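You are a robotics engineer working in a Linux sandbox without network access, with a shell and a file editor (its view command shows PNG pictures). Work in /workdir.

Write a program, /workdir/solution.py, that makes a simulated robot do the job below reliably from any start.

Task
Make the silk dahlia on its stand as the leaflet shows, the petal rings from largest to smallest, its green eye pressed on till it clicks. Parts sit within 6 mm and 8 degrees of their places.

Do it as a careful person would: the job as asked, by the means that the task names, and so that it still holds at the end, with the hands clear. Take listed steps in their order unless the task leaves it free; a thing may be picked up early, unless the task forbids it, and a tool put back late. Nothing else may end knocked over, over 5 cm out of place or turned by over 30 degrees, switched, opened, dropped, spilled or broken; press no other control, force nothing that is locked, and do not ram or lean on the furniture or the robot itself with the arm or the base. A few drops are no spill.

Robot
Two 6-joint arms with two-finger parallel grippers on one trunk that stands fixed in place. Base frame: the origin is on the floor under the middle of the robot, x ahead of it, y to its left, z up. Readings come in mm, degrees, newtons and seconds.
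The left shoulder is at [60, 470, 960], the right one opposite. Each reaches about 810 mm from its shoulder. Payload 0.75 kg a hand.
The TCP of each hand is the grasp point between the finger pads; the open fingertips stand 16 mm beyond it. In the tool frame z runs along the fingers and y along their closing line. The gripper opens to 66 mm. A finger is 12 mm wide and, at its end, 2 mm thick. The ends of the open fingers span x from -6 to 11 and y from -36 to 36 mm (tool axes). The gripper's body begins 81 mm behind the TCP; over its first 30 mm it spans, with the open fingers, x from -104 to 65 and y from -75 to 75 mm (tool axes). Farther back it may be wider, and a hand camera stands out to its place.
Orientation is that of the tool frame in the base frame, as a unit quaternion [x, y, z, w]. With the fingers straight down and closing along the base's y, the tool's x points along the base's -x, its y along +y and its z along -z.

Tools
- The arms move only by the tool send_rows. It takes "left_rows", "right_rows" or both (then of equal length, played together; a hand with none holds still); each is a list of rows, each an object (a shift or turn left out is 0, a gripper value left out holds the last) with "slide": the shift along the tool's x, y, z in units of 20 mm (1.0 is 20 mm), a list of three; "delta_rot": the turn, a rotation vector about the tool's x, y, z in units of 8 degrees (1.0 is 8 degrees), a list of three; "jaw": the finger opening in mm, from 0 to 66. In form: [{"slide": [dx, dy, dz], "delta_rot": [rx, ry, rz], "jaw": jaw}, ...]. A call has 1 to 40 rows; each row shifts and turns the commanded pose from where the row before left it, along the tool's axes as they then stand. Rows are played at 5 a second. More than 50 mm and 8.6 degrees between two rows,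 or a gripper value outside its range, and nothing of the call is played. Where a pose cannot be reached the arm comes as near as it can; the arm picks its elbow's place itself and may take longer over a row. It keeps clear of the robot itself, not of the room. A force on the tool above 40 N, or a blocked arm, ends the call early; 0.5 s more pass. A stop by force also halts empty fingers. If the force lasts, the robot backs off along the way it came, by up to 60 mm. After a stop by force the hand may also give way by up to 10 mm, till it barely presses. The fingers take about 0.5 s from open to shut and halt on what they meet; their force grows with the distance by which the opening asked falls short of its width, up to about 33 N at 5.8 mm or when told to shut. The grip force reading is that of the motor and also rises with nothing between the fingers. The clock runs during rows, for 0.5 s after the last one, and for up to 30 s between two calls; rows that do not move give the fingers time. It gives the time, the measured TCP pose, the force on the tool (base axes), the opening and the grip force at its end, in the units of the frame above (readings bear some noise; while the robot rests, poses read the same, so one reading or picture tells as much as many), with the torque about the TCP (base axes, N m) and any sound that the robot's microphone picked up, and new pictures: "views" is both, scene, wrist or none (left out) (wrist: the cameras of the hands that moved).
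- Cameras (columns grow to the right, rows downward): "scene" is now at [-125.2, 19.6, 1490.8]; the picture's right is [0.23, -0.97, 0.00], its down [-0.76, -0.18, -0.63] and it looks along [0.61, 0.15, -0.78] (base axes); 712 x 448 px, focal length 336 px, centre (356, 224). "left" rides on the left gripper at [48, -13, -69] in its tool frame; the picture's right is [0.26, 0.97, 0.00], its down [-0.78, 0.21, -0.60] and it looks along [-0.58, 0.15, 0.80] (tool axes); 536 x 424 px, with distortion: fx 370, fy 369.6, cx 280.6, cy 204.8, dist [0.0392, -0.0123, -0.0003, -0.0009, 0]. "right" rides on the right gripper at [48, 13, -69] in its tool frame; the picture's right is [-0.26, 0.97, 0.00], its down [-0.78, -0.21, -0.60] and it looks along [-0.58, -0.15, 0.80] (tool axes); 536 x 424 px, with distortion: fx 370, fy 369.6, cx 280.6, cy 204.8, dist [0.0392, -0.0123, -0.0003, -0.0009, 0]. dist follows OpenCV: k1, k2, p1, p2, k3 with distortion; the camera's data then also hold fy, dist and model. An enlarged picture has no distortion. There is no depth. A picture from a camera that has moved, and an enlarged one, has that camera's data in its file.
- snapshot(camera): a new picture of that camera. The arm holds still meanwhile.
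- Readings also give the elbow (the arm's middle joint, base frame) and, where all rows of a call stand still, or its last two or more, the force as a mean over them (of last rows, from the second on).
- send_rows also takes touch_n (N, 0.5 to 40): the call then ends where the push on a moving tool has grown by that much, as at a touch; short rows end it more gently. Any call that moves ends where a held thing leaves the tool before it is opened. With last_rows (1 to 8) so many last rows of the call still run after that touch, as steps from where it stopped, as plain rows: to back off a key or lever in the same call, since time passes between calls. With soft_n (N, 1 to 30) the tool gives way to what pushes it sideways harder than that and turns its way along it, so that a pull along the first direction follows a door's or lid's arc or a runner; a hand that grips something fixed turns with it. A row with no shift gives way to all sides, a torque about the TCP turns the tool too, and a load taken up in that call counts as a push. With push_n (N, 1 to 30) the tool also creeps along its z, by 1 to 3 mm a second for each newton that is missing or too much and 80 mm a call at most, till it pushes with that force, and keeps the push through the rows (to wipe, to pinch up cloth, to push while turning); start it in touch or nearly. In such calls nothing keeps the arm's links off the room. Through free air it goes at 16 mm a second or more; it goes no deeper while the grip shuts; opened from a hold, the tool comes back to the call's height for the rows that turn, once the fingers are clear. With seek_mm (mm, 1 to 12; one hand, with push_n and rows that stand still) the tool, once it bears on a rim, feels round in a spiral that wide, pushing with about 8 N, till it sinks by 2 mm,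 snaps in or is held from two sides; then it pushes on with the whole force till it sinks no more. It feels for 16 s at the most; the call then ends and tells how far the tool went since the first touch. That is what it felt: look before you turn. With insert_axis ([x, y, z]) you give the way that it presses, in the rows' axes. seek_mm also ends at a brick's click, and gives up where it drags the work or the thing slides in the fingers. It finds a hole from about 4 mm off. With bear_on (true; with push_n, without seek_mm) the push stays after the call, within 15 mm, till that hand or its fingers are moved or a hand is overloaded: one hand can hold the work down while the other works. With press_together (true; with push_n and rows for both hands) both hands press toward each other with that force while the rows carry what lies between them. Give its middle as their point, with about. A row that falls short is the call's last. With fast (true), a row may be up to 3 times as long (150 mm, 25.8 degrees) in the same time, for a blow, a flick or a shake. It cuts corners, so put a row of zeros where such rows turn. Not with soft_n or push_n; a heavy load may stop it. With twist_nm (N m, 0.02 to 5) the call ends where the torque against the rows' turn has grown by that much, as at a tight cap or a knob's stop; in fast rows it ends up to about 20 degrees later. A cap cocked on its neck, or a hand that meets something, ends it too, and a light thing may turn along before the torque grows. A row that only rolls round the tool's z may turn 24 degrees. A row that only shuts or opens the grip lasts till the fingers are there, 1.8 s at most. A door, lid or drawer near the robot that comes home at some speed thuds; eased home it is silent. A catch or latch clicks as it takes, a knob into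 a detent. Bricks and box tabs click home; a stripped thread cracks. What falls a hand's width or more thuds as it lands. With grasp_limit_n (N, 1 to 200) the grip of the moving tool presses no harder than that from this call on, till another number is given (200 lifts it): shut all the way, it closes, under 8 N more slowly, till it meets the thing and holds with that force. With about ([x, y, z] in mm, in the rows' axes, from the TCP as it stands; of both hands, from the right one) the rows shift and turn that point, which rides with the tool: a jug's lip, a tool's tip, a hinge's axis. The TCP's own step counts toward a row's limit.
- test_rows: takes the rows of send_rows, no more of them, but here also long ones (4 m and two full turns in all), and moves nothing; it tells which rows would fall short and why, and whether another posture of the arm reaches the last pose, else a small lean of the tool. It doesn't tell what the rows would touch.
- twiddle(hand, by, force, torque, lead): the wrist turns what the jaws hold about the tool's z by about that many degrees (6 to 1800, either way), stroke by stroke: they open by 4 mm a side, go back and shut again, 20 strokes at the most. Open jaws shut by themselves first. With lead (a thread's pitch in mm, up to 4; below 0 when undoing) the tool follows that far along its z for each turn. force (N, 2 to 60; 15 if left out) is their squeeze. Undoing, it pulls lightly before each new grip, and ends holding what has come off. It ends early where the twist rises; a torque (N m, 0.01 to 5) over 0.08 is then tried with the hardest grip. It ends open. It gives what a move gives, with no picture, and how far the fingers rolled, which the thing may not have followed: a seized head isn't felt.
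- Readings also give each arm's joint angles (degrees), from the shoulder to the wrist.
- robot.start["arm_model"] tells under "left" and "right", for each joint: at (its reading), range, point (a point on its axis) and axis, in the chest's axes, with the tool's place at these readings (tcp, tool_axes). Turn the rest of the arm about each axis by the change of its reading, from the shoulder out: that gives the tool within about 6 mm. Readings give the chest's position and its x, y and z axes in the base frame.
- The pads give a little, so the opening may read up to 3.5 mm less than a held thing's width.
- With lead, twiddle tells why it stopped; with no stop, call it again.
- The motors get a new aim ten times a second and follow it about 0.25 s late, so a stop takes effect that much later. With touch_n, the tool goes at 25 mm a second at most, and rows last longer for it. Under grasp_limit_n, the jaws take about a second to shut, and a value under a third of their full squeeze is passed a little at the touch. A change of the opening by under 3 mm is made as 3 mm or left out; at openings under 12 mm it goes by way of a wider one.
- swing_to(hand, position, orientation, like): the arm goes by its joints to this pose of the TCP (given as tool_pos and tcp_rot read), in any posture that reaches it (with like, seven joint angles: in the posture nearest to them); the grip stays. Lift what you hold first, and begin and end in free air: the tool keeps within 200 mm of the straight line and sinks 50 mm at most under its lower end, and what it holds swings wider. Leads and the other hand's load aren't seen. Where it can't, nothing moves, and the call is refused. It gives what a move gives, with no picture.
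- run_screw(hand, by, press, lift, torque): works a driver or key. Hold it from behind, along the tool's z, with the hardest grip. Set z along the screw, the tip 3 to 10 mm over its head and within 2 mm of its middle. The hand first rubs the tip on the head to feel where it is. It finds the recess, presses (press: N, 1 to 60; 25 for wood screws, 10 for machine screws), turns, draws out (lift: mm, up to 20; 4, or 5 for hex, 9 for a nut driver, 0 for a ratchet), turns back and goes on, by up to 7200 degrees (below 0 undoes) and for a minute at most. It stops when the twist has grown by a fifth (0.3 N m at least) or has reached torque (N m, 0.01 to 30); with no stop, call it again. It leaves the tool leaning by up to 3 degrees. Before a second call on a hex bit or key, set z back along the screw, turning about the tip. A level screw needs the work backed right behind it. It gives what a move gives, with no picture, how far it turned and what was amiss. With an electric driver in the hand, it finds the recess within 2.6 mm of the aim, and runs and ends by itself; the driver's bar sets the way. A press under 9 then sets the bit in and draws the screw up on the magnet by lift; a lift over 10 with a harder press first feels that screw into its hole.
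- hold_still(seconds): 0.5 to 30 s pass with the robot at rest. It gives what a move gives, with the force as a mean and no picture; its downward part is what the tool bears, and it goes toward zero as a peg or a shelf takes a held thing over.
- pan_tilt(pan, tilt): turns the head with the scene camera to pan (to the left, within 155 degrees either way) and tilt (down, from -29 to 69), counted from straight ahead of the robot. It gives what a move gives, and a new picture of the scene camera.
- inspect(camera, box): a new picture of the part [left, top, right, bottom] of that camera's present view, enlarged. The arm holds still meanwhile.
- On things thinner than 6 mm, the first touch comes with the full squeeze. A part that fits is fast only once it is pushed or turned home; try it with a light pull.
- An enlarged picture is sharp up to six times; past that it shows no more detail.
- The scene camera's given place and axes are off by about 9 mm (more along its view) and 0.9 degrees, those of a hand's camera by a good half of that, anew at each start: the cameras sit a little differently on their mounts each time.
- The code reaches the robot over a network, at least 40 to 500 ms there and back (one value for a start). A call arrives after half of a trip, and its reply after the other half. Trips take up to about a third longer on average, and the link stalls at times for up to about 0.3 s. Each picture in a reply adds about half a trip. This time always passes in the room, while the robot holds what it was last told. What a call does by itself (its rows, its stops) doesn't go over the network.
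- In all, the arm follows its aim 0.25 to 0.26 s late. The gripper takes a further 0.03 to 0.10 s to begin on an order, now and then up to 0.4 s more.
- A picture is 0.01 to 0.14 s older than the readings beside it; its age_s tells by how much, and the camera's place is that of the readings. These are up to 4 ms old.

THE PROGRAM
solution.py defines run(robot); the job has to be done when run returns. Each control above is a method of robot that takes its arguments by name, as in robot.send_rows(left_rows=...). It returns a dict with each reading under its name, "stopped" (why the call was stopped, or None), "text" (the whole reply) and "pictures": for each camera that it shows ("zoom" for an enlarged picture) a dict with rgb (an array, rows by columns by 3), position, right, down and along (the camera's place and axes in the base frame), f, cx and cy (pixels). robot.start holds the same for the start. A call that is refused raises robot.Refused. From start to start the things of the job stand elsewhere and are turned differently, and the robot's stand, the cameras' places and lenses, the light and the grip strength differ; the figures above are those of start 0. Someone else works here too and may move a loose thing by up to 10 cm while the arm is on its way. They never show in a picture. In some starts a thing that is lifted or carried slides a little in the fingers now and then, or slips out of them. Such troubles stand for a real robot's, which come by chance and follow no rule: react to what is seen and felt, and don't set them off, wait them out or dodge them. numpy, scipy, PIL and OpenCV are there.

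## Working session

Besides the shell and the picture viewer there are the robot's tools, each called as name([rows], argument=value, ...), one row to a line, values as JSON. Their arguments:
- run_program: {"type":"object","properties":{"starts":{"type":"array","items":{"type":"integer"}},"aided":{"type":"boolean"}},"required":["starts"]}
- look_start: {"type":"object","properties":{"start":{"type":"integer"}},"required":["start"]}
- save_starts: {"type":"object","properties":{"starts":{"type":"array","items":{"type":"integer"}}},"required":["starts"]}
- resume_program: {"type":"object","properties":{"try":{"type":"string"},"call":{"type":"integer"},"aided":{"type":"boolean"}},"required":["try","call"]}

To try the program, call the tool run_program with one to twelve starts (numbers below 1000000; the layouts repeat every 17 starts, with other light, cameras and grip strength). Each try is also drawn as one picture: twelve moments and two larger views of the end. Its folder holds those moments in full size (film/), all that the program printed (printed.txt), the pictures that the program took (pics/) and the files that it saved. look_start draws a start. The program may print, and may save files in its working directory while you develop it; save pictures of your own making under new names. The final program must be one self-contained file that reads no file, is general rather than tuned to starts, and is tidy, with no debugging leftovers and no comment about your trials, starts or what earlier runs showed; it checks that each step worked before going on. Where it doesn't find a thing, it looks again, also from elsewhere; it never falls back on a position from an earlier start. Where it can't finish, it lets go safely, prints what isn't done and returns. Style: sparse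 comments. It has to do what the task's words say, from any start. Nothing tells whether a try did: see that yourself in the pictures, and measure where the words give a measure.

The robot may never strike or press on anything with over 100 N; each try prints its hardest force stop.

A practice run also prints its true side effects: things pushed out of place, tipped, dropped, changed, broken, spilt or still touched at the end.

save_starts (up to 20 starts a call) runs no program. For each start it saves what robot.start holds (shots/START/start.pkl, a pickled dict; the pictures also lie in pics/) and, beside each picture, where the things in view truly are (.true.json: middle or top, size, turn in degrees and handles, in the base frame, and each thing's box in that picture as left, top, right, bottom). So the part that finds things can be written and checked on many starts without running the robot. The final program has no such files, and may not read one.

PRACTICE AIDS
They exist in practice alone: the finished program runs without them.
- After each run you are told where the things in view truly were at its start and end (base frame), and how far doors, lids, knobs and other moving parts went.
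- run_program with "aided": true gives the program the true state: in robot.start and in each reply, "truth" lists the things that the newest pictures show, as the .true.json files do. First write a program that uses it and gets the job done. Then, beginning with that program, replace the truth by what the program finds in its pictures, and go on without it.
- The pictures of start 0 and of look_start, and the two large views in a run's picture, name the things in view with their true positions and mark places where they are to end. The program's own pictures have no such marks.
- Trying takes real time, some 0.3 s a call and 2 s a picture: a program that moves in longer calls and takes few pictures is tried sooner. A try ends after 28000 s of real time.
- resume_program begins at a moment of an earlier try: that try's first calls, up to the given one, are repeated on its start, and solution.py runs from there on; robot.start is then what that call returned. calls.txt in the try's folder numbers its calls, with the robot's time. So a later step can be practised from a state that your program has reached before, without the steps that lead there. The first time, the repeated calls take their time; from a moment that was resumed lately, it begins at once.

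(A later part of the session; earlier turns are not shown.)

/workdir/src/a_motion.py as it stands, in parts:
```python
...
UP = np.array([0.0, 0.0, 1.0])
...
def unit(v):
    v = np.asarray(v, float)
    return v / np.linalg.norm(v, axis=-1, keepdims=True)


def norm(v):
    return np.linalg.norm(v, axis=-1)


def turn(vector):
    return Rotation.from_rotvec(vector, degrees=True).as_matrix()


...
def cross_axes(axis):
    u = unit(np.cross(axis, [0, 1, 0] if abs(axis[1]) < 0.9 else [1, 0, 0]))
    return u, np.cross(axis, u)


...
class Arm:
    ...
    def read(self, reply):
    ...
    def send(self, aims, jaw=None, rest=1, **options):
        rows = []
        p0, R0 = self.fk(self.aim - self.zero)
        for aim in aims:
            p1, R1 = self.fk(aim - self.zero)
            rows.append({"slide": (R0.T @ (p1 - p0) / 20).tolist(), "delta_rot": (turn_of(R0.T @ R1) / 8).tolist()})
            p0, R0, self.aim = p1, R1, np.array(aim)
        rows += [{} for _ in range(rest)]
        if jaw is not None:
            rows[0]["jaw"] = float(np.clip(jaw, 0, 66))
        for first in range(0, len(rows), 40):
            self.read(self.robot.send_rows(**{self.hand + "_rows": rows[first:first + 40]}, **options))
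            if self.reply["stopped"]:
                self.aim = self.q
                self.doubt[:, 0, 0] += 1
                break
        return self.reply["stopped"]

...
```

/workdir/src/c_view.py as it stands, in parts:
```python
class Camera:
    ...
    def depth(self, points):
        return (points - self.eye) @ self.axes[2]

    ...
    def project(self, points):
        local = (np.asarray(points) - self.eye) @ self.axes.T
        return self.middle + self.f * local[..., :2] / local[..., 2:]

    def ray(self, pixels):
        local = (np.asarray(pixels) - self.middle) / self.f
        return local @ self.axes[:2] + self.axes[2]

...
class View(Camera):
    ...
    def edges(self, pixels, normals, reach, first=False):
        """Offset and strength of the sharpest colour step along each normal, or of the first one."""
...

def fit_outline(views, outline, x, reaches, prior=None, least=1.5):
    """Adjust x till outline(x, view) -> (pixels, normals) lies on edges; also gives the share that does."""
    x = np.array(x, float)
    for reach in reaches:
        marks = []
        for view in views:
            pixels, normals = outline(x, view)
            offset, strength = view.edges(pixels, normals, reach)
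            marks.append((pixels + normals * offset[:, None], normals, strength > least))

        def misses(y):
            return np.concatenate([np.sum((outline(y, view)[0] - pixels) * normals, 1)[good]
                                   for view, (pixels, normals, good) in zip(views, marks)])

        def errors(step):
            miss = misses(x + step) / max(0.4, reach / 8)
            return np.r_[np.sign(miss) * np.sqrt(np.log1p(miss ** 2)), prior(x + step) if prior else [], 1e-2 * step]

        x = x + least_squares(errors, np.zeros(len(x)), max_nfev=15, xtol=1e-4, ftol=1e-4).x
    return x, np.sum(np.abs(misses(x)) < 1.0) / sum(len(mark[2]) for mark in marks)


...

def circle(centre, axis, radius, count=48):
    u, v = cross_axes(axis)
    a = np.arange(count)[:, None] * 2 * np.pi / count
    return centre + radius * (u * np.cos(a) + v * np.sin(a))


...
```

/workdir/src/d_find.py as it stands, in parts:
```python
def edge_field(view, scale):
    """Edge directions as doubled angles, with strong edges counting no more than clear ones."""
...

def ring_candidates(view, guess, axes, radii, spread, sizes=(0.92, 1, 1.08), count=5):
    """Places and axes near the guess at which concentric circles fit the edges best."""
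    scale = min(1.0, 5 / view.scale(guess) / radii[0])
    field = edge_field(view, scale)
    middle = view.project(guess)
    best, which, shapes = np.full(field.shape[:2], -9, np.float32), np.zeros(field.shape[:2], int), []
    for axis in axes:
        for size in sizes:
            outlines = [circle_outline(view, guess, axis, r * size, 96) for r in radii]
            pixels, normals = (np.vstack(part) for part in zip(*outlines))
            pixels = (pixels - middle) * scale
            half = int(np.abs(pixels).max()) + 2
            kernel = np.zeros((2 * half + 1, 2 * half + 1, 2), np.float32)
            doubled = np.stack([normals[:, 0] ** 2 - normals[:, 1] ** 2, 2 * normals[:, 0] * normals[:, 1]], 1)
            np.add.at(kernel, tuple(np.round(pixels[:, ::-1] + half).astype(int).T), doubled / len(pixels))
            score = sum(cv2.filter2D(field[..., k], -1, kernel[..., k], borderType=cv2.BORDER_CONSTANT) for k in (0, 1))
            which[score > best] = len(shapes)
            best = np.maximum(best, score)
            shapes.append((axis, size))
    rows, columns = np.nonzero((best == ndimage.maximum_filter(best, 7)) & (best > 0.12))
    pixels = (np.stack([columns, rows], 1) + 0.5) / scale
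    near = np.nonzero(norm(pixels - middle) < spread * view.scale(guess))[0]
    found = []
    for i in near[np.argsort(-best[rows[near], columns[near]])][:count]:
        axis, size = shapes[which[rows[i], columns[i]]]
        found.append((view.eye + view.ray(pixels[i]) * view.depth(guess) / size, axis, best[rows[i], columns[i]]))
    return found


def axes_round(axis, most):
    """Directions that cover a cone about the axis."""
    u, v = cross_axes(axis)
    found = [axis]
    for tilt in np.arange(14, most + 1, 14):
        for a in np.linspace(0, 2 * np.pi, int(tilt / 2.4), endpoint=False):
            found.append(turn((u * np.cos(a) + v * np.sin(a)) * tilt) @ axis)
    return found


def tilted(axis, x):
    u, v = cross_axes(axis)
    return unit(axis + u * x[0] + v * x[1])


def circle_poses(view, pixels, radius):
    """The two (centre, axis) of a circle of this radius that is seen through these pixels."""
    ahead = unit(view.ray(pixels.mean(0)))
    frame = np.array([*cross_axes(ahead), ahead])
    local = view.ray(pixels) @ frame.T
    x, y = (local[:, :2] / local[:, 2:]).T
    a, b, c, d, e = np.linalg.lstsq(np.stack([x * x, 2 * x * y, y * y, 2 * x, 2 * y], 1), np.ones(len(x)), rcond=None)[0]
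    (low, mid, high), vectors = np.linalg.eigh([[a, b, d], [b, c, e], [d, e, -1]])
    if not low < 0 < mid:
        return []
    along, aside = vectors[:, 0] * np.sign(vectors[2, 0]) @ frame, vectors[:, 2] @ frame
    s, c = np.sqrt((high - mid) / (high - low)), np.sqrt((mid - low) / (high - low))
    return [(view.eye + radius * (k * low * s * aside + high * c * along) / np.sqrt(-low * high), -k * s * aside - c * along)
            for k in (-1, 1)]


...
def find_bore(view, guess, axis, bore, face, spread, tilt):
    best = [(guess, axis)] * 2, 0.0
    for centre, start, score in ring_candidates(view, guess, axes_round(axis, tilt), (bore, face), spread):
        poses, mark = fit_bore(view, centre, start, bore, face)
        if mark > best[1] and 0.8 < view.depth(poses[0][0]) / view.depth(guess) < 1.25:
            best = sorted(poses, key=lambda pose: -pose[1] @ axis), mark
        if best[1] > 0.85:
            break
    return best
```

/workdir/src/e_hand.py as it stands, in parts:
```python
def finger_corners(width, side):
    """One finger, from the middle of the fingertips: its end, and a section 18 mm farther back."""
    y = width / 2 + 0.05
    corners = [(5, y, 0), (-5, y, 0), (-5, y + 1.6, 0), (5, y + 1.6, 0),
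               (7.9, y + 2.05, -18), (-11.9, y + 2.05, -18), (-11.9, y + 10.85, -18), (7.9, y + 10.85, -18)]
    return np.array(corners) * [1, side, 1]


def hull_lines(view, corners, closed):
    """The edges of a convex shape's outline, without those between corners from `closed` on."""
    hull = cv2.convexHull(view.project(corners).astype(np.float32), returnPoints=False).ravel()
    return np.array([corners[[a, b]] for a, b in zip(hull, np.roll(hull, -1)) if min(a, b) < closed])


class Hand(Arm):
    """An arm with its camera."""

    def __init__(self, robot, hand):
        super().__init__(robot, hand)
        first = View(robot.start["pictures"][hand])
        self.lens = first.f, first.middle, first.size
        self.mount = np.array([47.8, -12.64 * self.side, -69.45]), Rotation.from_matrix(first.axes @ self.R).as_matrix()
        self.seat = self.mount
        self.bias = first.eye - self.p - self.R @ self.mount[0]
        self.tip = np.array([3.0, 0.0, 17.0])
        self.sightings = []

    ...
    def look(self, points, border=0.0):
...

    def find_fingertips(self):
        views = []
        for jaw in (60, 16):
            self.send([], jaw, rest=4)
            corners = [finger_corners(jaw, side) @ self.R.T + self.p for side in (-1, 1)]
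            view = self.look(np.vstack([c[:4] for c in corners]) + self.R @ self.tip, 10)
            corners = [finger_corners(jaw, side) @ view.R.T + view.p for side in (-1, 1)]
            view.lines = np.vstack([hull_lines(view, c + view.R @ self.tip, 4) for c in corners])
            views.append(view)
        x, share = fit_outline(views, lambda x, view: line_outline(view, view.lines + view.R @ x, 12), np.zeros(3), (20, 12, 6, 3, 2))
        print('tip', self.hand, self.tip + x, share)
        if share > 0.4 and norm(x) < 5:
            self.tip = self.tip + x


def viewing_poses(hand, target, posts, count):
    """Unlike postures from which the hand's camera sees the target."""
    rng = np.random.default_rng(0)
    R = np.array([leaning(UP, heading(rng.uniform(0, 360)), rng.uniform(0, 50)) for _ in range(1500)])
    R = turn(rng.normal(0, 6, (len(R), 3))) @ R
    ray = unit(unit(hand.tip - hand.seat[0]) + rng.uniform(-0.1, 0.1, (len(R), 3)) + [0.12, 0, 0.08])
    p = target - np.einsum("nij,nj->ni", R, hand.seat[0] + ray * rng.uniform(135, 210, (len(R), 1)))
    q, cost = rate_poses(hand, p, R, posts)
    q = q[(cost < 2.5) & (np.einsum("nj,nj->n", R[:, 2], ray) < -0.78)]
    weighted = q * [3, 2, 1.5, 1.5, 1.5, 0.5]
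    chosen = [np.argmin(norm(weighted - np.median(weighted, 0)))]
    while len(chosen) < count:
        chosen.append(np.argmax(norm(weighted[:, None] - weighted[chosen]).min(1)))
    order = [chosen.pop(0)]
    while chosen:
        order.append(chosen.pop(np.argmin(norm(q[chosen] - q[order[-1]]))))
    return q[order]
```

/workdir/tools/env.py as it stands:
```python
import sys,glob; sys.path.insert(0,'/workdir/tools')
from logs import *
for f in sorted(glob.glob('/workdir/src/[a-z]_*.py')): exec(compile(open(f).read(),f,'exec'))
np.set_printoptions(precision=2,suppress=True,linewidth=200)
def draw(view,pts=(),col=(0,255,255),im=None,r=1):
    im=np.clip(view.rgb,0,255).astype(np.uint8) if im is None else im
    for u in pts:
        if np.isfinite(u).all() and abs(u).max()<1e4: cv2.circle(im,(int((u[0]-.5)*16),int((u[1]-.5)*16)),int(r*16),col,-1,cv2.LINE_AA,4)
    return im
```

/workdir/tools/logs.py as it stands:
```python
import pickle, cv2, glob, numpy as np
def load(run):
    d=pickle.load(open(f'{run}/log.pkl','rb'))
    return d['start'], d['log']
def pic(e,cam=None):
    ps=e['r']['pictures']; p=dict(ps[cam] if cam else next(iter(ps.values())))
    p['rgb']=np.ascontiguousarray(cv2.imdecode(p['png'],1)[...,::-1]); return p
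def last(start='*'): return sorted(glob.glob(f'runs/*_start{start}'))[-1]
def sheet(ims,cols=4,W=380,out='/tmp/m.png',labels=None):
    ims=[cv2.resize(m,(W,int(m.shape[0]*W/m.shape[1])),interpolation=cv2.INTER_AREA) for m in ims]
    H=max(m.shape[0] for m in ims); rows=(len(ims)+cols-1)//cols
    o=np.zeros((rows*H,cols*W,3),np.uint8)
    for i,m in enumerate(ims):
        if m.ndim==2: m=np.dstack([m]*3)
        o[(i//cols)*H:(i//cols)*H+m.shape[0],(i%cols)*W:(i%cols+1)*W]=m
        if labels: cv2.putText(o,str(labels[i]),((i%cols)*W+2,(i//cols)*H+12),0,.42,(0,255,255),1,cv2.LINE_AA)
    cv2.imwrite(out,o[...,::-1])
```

run_program(starts=[11], aided=true)

```text
start 11: the program ran to its end; ended at 188 s after 98 calls; force stops 0; side effects: none; picture: runs/017_start11/film.png
truly, at the start (base frame, mm): flower stand middle [474.0, 111.0, 760.0], turned 25.0 degrees; dahlia stem middle [555.0, -268.0, 837.0], turned -87.0 degrees; dahlia leaf collar middle [510.0, -153.0, 757.0], turned -87.0 degrees; dahlia leaf collar middle [592.0, -116.0, 757.0], turned -81.0 degrees; dahlia calyx middle [449.0, -154.0, 754.0], turned -98.0 degrees; petal ring middle [602.0, 438.0, 754.0], turned 14.0 degrees; petal ring middle [392.0, 307.0, 758.0], turned 163.0 degrees; petal ring middle [443.0, 448.0, 760.0], turned 51.0 degrees; petal ring middle [538.0, 287.0, 761.0], turned 74.0 degrees; petal ring middle [316.0, -93.0, 762.0], turned 150.0 degrees; petal ring middle [364.0, -217.0, 760.0], turned 142.0 degrees; stamen crown middle [507.0, -266.0, 755.0], turned -44.0 degrees; flower eye middle [592.0, -307.0, 755.0], turned -112.0 degrees; dahlia trimmings board middle [464.0, -195.0, 757.0], turned -87.0 degrees; dahlia parts board middle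 [464.0, 335.0, 747.0], turned -96.0 degrees
truly, at the end (base frame, mm): flower stand middle [474.0, 111.0, 760.0], turned 25.0 degrees; dahlia stem middle [555.0, -268.0, 837.0], turned -87.0 degrees; dahlia leaf collar middle [510.0, -153.0, 757.0], turned -87.0 degrees; dahlia leaf collar middle [592.0, -116.0, 757.0], turned -81.0 degrees; dahlia calyx middle [449.0, -154.0, 754.0], turned -98.0 degrees; petal ring middle [602.0, 438.0, 754.0], turned 14.0 degrees; petal ring middle [392.0, 307.0, 758.0], turned 163.0 degrees; petal ring middle [443.0, 448.0, 760.0], turned 51.0 degrees; petal ring middle [538.0, 287.0, 761.0], turned 74.0 degrees; petal ring middle [316.0, -93.0, 762.0], turned 150.0 degrees; petal ring middle [364.0, -217.0, 760.0], turned 142.0 degrees; stamen crown middle [507.0, -266.0, 755.0], turned -44.0 degrees; flower eye middle [592.0, -307.0, 755.0], turned -112.0 degrees; dahlia parts board middle [464.0, 335.0, 747.0], turned -96.0 degrees
.4  290.51 755.61] rms 0.41
[ 5.4   3.51 -5.39]
tip left [ 3.29  0.56 18.8 ] 0.609375
[-12.77  -4.79   4.74] 1.0 [-0.06  0.76 -0.52]
fit 1 [  0.     0.     0.     0.     0.     0.     0.     0.     0.     0.     0.     0.     0.   303.23 -97.79 761.74] rms 0.00
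[24.34 13.86 19.98] 1.0 [-0.12  0.14 -0.71]
fit 2 [  -0.     -0.02   -0.07   -5.03   -1.19   -0.29   -2.47   -0.76   -0.99   -0.05    0.13    0.01   -0.07  327.51 -104.32  762.76] rms 0.03
[ 2.08  2.21 -0.4 ] 1.0 [-0.1   0.34 -0.51]
fit 3 [  -0.     -0.11   -0.52   -4.76   -0.82    2.29   -4.43   -0.74    2.43   -0.12    0.13   -0.07    0.09  328.91 -101.05  761.84] rms 0.07
[ 0.47  5.45 -1.41] 1.0 [ 0.01 -0.08 -0.27]
fit 4 [  -0.     -0.06   -0.09   -4.29   -0.42    3.51   -7.56   -0.41    2.41   -0.06    0.27   -0.08    0.47  326.83 -101.9   759.18] rms 0.12
[0.44 0.03 0.33] 1.0 [-0.15  0.08 -0.33]
fit 5 [   0.      0.1    -0.01   -4.33   -0.5     4.34   -7.71   -0.63    1.72    0.02    0.18   -0.09    0.66  326.49 -102.65  757.65] rms 0.16
[-0.18 -0.38  1.06] 1.0 [-0.08  0.05 -0.33]
fit 6 [   0.      0.12   -0.07   -4.31   -0.49    3.95   -7.52   -1.05    1.82    0.16    0.27   -0.1     0.62  326.68 -102.34  757.73] rms 0.21
[ 0.1  -0.69  0.84] 1.0 [-0.33  0.09 -0.71]
fit 7 [  -0.      0.18   -0.08   -4.32   -0.49    4.1    -7.66   -1.18    1.75    0.22    0.22   -0.1     0.59  326.61 -102.48  757.33] rms 0.19
[-0.42  0.63  1.05] 1.0 [-0.33 -0.11 -1.01]
fit 8 [  -0.      0.21   -0.1    -4.32   -0.48    4.18   -7.94   -1.48    1.84    0.34    0.14   -0.11    0.47  326.64 -102.45  757.18] rms 0.20
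[-0.25 -0.59  0.94] 1.0 [-0.24 -0.24 -0.76]
fit 9 [   0.      0.09   -0.09   -4.34   -0.49    4.16   -8.04   -1.31    1.85    0.29    0.1    -0.1     0.55  326.98 -102.2   757.85] rms 0.29
[-0.25  0.06  1.1 ] 1.0 [-0.42  0.06 -0.19]
fit 10 [  -0.      0.07   -0.09   -4.35   -0.49    4.09   -8.     -1.27    1.74    0.29    0.1    -0.1     0.58  327.02 -102.19  758.03] rms 0.31
[11.02 -9.19 -3.97]
tip right [ 3.67 -0.11 17.21] 0.5677083333333334
[ 550.72 -280.34  915.21] 0.3419706 [ 550.93 -280.79  923.77] 0.4375
[ 545.69 -264.73  937.03] 0.29456955 [ 546.35 -266.58  946.19] 0.4270833333333333
[ 553.58 -272.33  936.95] 0.9860002 [ 554.76 -272.11  942.72] 1.0
[ 544.99 -275.11  919.27] 0.55391014 [ 546.72 -274.65  925.93] 0.4479166666666667
[ 554.16 -251.45  918.93] 0.5513889 [ 553.55 -253.07  922.26] 0.59375
[ 555.68 -251.66  918.92] 0.50955164 [ 553.42 -257.1   930.17] 0.5104166666666666
END calls 98 cpu 8
```

```bash
cd /workdir && grep -E "^fit 10|^tip" runs/017_start11/printed.txt; cat > /tmp/a.py <<'E'
exec(open('tools/env.py').read())
st,L=load(last(11))
ims=[];lab=[]
for e in L:
    if e['call']=='inspect' and e['tag'] in ('stem','eye'):
        ims.append(pic(e)['rgb']); lab.append((e['tag'],e['n']))
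sheet(ims,4,400,labels=lab)
E
python3 /tmp/a.py
```

```text
fit 10 [  0.     0.57  -0.55   1.25  -1.16   0.33  -1.88   1.84   9.55  -0.01   0.2    0.01   0.4  543.4  290.51 755.61] rms 0.41
tip left [ 3.29  0.56 18.8 ] 0.609375
fit 10 [  -0.      0.07   -0.09   -4.35   -0.49    4.09   -8.     -1.27    1.74    0.29    0.1    -0.1     0.58  327.02 -102.19  758.03] rms 0.31
tip right [ 3.67 -0.11 17.21] 0.5677083333333334
```

View /tmp/m.png

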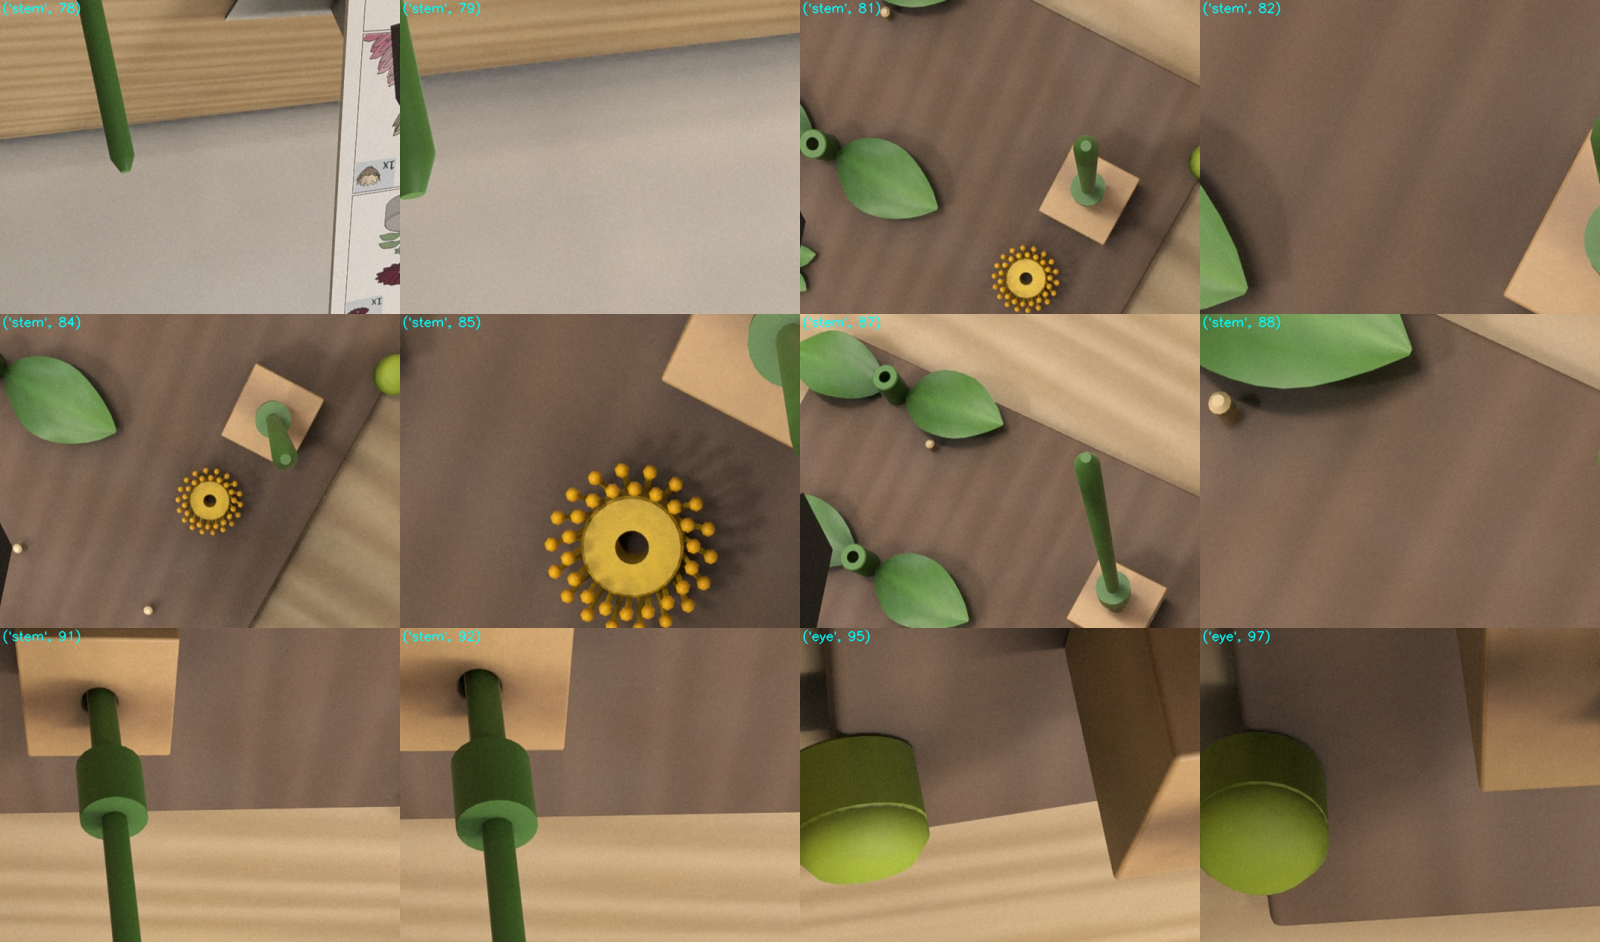

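```bash
cd /workdir && python3 - <<'E'
s=open('src/c_view.py').read()
a=s.index("def fit_outline"); b=s.index("def circle(")
s=s[:a]+s[b:]
s+='''

def line_outline(view, lines):
    a, b = view.project(lines[:, 0]), view.project(lines[:, 1])
    return (a + b) / 2, unit(b - a)[:, ::-1] * [1, -1]


def circle_lines(centre, axis, radius, count=48):
    points = circle(centre, axis, radius, count)
    return np.stack([points, np.roll(points, -1, 0)], 1)


def hull_lines(view, corners, closed, step):
    """A convex shape's outline in short pieces, without the edges between corners from `closed` on."""
    pixels = view.project(corners)
    hull = cv2.convexHull(pixels.astype(np.float32), returnPoints=False).ravel()
    lines = []
    for a, b in zip(hull, np.roll(hull, -1)):
        if min(a, b) < closed:
            count = int(norm(pixels[a] - pixels[b]) / view.scale(corners[a]) / step) + 1
            points = np.linspace(corners[a], corners[b], count + 1)
            lines += zip(points[:-1], points[1:])
    return np.array(lines)


def turned_lines(view, top, axis, profile, step, open_end=False):
    """The outline of a convex turned shape, given as (radius, depth below its top)."""
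    corners = np.vstack([circle(top - axis * depth, axis, radius) for radius, depth in profile])
    return hull_lines(view, corners, len(corners) - 48 * open_end, step)


def fit_shape(views, shape, top, axis, reaches, doubt=(10, 5)):
    """Shift and tilt shape(view, top, axis) onto the edges; also gives the share of it that lies on one.

    The doubt about the given pose is in mm and degrees."""
    first = top, axis
    for reach in reaches:
        marks = []
        for view in views:
            lines = shape(view, top, axis)
            pixels, normals = line_outline(view, lines)
            offset, strength = view.edges(pixels, normals, reach)
            good = strength > 1.0
            marks.append((view, lines.mean(1)[good] - top, (pixels + normals * offset[:, None])[good], normals[good], len(good)))
        sides = np.array(cross_axes(axis))

        def misses(x):
            R = turn(x[3:] @ sides)
            return np.concatenate([np.sum((view.project(top + x[:3] + points @ R.T) - pixels) * normals, 1)
                                   for view, points, pixels, normals, _ in marks])

        def errors(x):
            miss = misses(x) / max(0.6, reach / 6)
            return np.r_[np.sign(miss) * np.sqrt(np.log1p(miss ** 2)), (top + x[:3] - first[0]) / doubt[0],
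                         np.degrees(turn(x[3:] @ sides) @ axis - first[1]) / doubt[1]]

        x = least_squares(errors, np.zeros(5), max_nfev=15, xtol=1e-4, ftol=1e-4).x
        share = np.sum(np.abs(misses(x)) < 1.3) / sum(mark[4] for mark in marks)
        top, axis = top + x[:3], turn(x[3:] @ sides) @ axis
    return top, axis, share
'''
open('src/c_view.py','w').write(s)

s=open('src/d_find.py').read()
a=s.index("def ring_candidates"); b=s.index("def axes_round")
s=s[:a]+'''def candidates(view, guess, axes, shape, detail, spread, sizes=(0.92, 1, 1.08), count=5):
    """Places and axes near the guess at which a shape fits the edges best; detail is in mm."""
    scale = min(1.0, 1 / view.scale(guess) / detail)
    field = edge_field(view, scale)
    middle = view.project(guess)
    best, which, tried = np.full(field.shape[:2], -9, np.float32), np.zeros(field.shape[:2], int), []
    for axis in axes:
        pixels, normals = line_outline(view, shape(view, guess, axis))
        doubled = np.stack([normals[:, 0] ** 2 - normals[:, 1] ** 2, 2 * normals[:, 0] * normals[:, 1]], 1)
        for size in sizes:
            cells = np.round((pixels - middle)[:, ::-1] * scale * size).astype(int)
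            half = np.abs(cells).max()
            kernel = np.zeros((2 * half + 1, 2 * half + 1, 2), np.float32)
            np.add.at(kernel, tuple(cells.T + half), doubled / len(cells))
            score = sum(cv2.filter2D(field[..., k], -1, kernel[..., k], borderType=cv2.BORDER_CONSTANT) for k in (0, 1))
            which[score > best] = len(tried)
            best = np.maximum(best, score)
            tried.append((axis, size))
    rows, columns = np.nonzero((best == ndimage.maximum_filter(best, 7)) & (best > 0.12))
    pixels = (np.stack([columns, rows], 1) + 0.5) / scale
    near = np.nonzero(norm(pixels - middle) < spread * view.scale(guess))[0]
    found = []
    for i in near[np.argsort(-best[rows[near], columns[near]])][:count]:
        axis, size = tried[which[rows[i], columns[i]]]
        found.append((view.eye + view.ray(pixels[i]) * view.depth(guess) / size, axis))
    return found


'''+s[b:]
a=s.index("def tilted"); b=s.index("def circle_poses"); s=s[:a]+s[b:]
s=s.replace('''    best = [(guess, axis)] * 2, 0.0
    for centre, start, score in ring_candidates(view, guess, axes_round(axis, tilt), (bore, face), spread):''','''    def shape(view, top, axis):
        return np.vstack([circle_lines(top, axis, radius, 96) for radius in (bore, face)])

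    best = [(guess, axis)] * 2, 0.0
    for centre, start in candidates(view, guess, axes_round(axis, tilt), shape, bore / 5, spread):''')
open('src/d_find.py','w').write(s)

s=open('src/e_hand.py').read()
a=s.index("def hull_lines"); b=s.index("class Hand"); s=s[:a]+s[b:]
a=s.index("    def find_fingertips"); b=s.index("def viewing_poses")
s=s[:a]+'''    def find_fingertips(self):
        def shape(view, tip, axis):
            return np.vstack([hull_lines(view, (finger_corners(view.jaw, side) + tip - self.tip) @ view.R.T + view.p
                                         + view.R @ self.tip, 4, 1) for side in (-1, 1)])

        views = []
        for jaw in (60, 16):
            self.send([], jaw, rest=4)
            ends = np.vstack([finger_corners(jaw, side)[:4] for side in (-1, 1)]) + self.tip
            view = self.look(self.p + ends @ self.R.T, 10)
            view.eye, view.axes, view.jaw = self.seat[0], self.seat[1], jaw
            views.append(view)
        tip, _, share = fit_shape(views, finger_lines, self.tip, UP, (20, 12, 6, 3, 2), (3, 0.01))
        print('tip', self.hand, tip, share)
        if share > 0.4 and norm(tip - self.tip) < 5:
            self.tip = tip


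'''+s[b:]
s=s.replace('''        def shape(view, tip, axis):
            return np.vstack([hull_lines(view, (finger_corners(view.jaw, side) + tip - self.tip) @ view.R.T + view.p
                                         + view.R @ self.tip, 4, 1) for side in (-1, 1)])
''','''        def finger_lines(view, tip, axis):
            return np.vstack([hull_lines(view, finger_corners(view.jaw, side) + tip, 4, 0.7) for side in (-1, 1)])
''').replace("self.tip = np.array([3.0, 0.0, 17.0])","self.tip = np.array([3.3, 0.0, 17.5])")
open('src/e_hand.py','w').write(s)
E
cat > /tmp/a.py <<'E'
exec(open('tools/env.py').read())
st,L=load(last(11))
class Rb: pass
rb=Rb(); rb.start=st; a=Hand(rb,'right')
x=np.array([0,0.07,-0.09,-4.35,-0.49,4.09,-8.,-1.27,1.74,0.29,0.1,-0.1]); a.zero=x[:6]; a.seat=(a.mount[0]+x[6:9],a.mount[1]@turn(x[9:]))
V={}
for e in L:
    if e['call']=='send_rows' and 'right_rows' in e['args']: a.read(e['r'])
    if e['call']=='inspect' and e['tag'] in ('stem','eye'):
        rb.inspect=lambda **k:{'pictures':{'zoom':pic(e)}}
        V[e['n']]=a.look(a.p+a.R@a.tip)
def tri(obs):
    A=[];b=[]
    for v,u in obs:
        d=unit(v.ray(u)); M=np.eye(3)-np.outer(d,d); A.append(M); b.append(M@v.eye)
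    return np.linalg.lstsq(np.vstack(A),np.concatenate(b),rcond=None)[0]
k=536/400
tip=tri([(V[78],np.array([126,171])*k),(V[81],np.array([286,146])*k),(V[84],np.array([285,146])*k),(V[87],np.array([285,144])*k)]); print(tip)
vs=[V[i] for i in (78,81,84,87)]
def stem(prof):
    return lambda view,top,axis: np.vstack([circle_lines(top,axis,prof[0][0],32),turned_lines(view,top,axis,prof,0.6,True)])
def bias(vs,shape,top,axis):
    o=[]
    for v in vs:
        p,n=line_outline(v,shape(v,top,axis)); off,s=v.edges(p,n,2); o.append(np.minimum(off**2,1.5)[s>1])
    return np.concatenate(o).mean()
best=[]
for r0 in (1.1,1.2,1.3):
  for r1 in (2.6,2.7,2.8):
    for h in (4,4.5,5,6):
        sh=stem([(r0,0),(r1,h),(r1,20)]); t,ax,s=fit_shape(vs,sh,tip,UP,(4,2,2)); best.append((round(bias(vs,sh,t,ax),3),r0,r1,h,round(s,2),t,ax))
for b in sorted(best,key=lambda b:b[0])[:6]: print(b)
_,r0,r1,h,s,t,ax=min(best,key=lambda b:b[0]); sh=stem([(r0,0),(r1,h),(r1,20)])
ims=[]
for v in vs:
    u=v.project(t); im=cv2.resize(cv2.getRectSubPix(np.clip(v.rgb,0,255).astype(np.uint8),(100,100),tuple(map(float,u-.5))),None,fx=4,fy=4,interpolation=cv2.INTER_CUBIC)
    ims.append(draw(v,(line_outline(v,sh(v,t,ax))[0]-u)*4+200,im=im))
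# knob
v=V[92]
for d in range(100,170,5): 
    pass
top=t; im=None
for d in range(110,180,10): im=draw(v,[v.project(top-ax*d)],im=im,r=2)
for d,r in ((120,6.5),(134,6.5)): im=draw(v,v.project(circle(top-ax*d,ax,r)),im=im,col=(255,0,0))
ims.append(im)
e=tri([(V[95],np.array([66,240])*k),(V[97],np.array([65,215])*k)]); print(e)
pickle.dump((V[95].__dict__,V[97].__dict__),open('/tmp/eye.pkl','wb'))
ims+=[np.clip(V[i].rgb[100:400,:300],0,255).astype(np.uint8) for i in (95,97)]
sheet(ims,4,400)
E
python3 /tmp/a.py
```

```text
[ 564.75 -281.27  924.62]
(np.float64(0.47), 1.3, 2.7, 6, np.float64(0.49), array([ 564.9 , -281.07,  924.51]), array([0.04, 0.04, 1.  ]))
(np.float64(0.488), 1.2, 2.7, 6, np.float64(0.5), array([ 565.  , -281.04,  924.54]), array([0.05, 0.04, 1.  ]))
(np.float64(0.489), 1.2, 2.8, 5, np.float64(0.52), array([ 564.99, -281.05,  924.57]), array([0.08, 0.05, 1.  ]))
(np.float64(0.49), 1.1, 2.8, 6, np.float64(0.53), array([ 565.12, -281.11,  924.58]), array([0.09, 0.05, 0.99]))
(np.float64(0.495), 1.3, 2.8, 5, np.float64(0.52), array([ 564.9 , -281.08,  924.56]), array([0.07, 0.05, 1.  ]))
(np.float64(0.498), 1.3, 2.8, 4, np.float64(0.52), array([ 564.89, -281.07,  924.56]), array([0.07, 0.05, 1.  ]))
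[ 593.89 -322.72  761.92]
```

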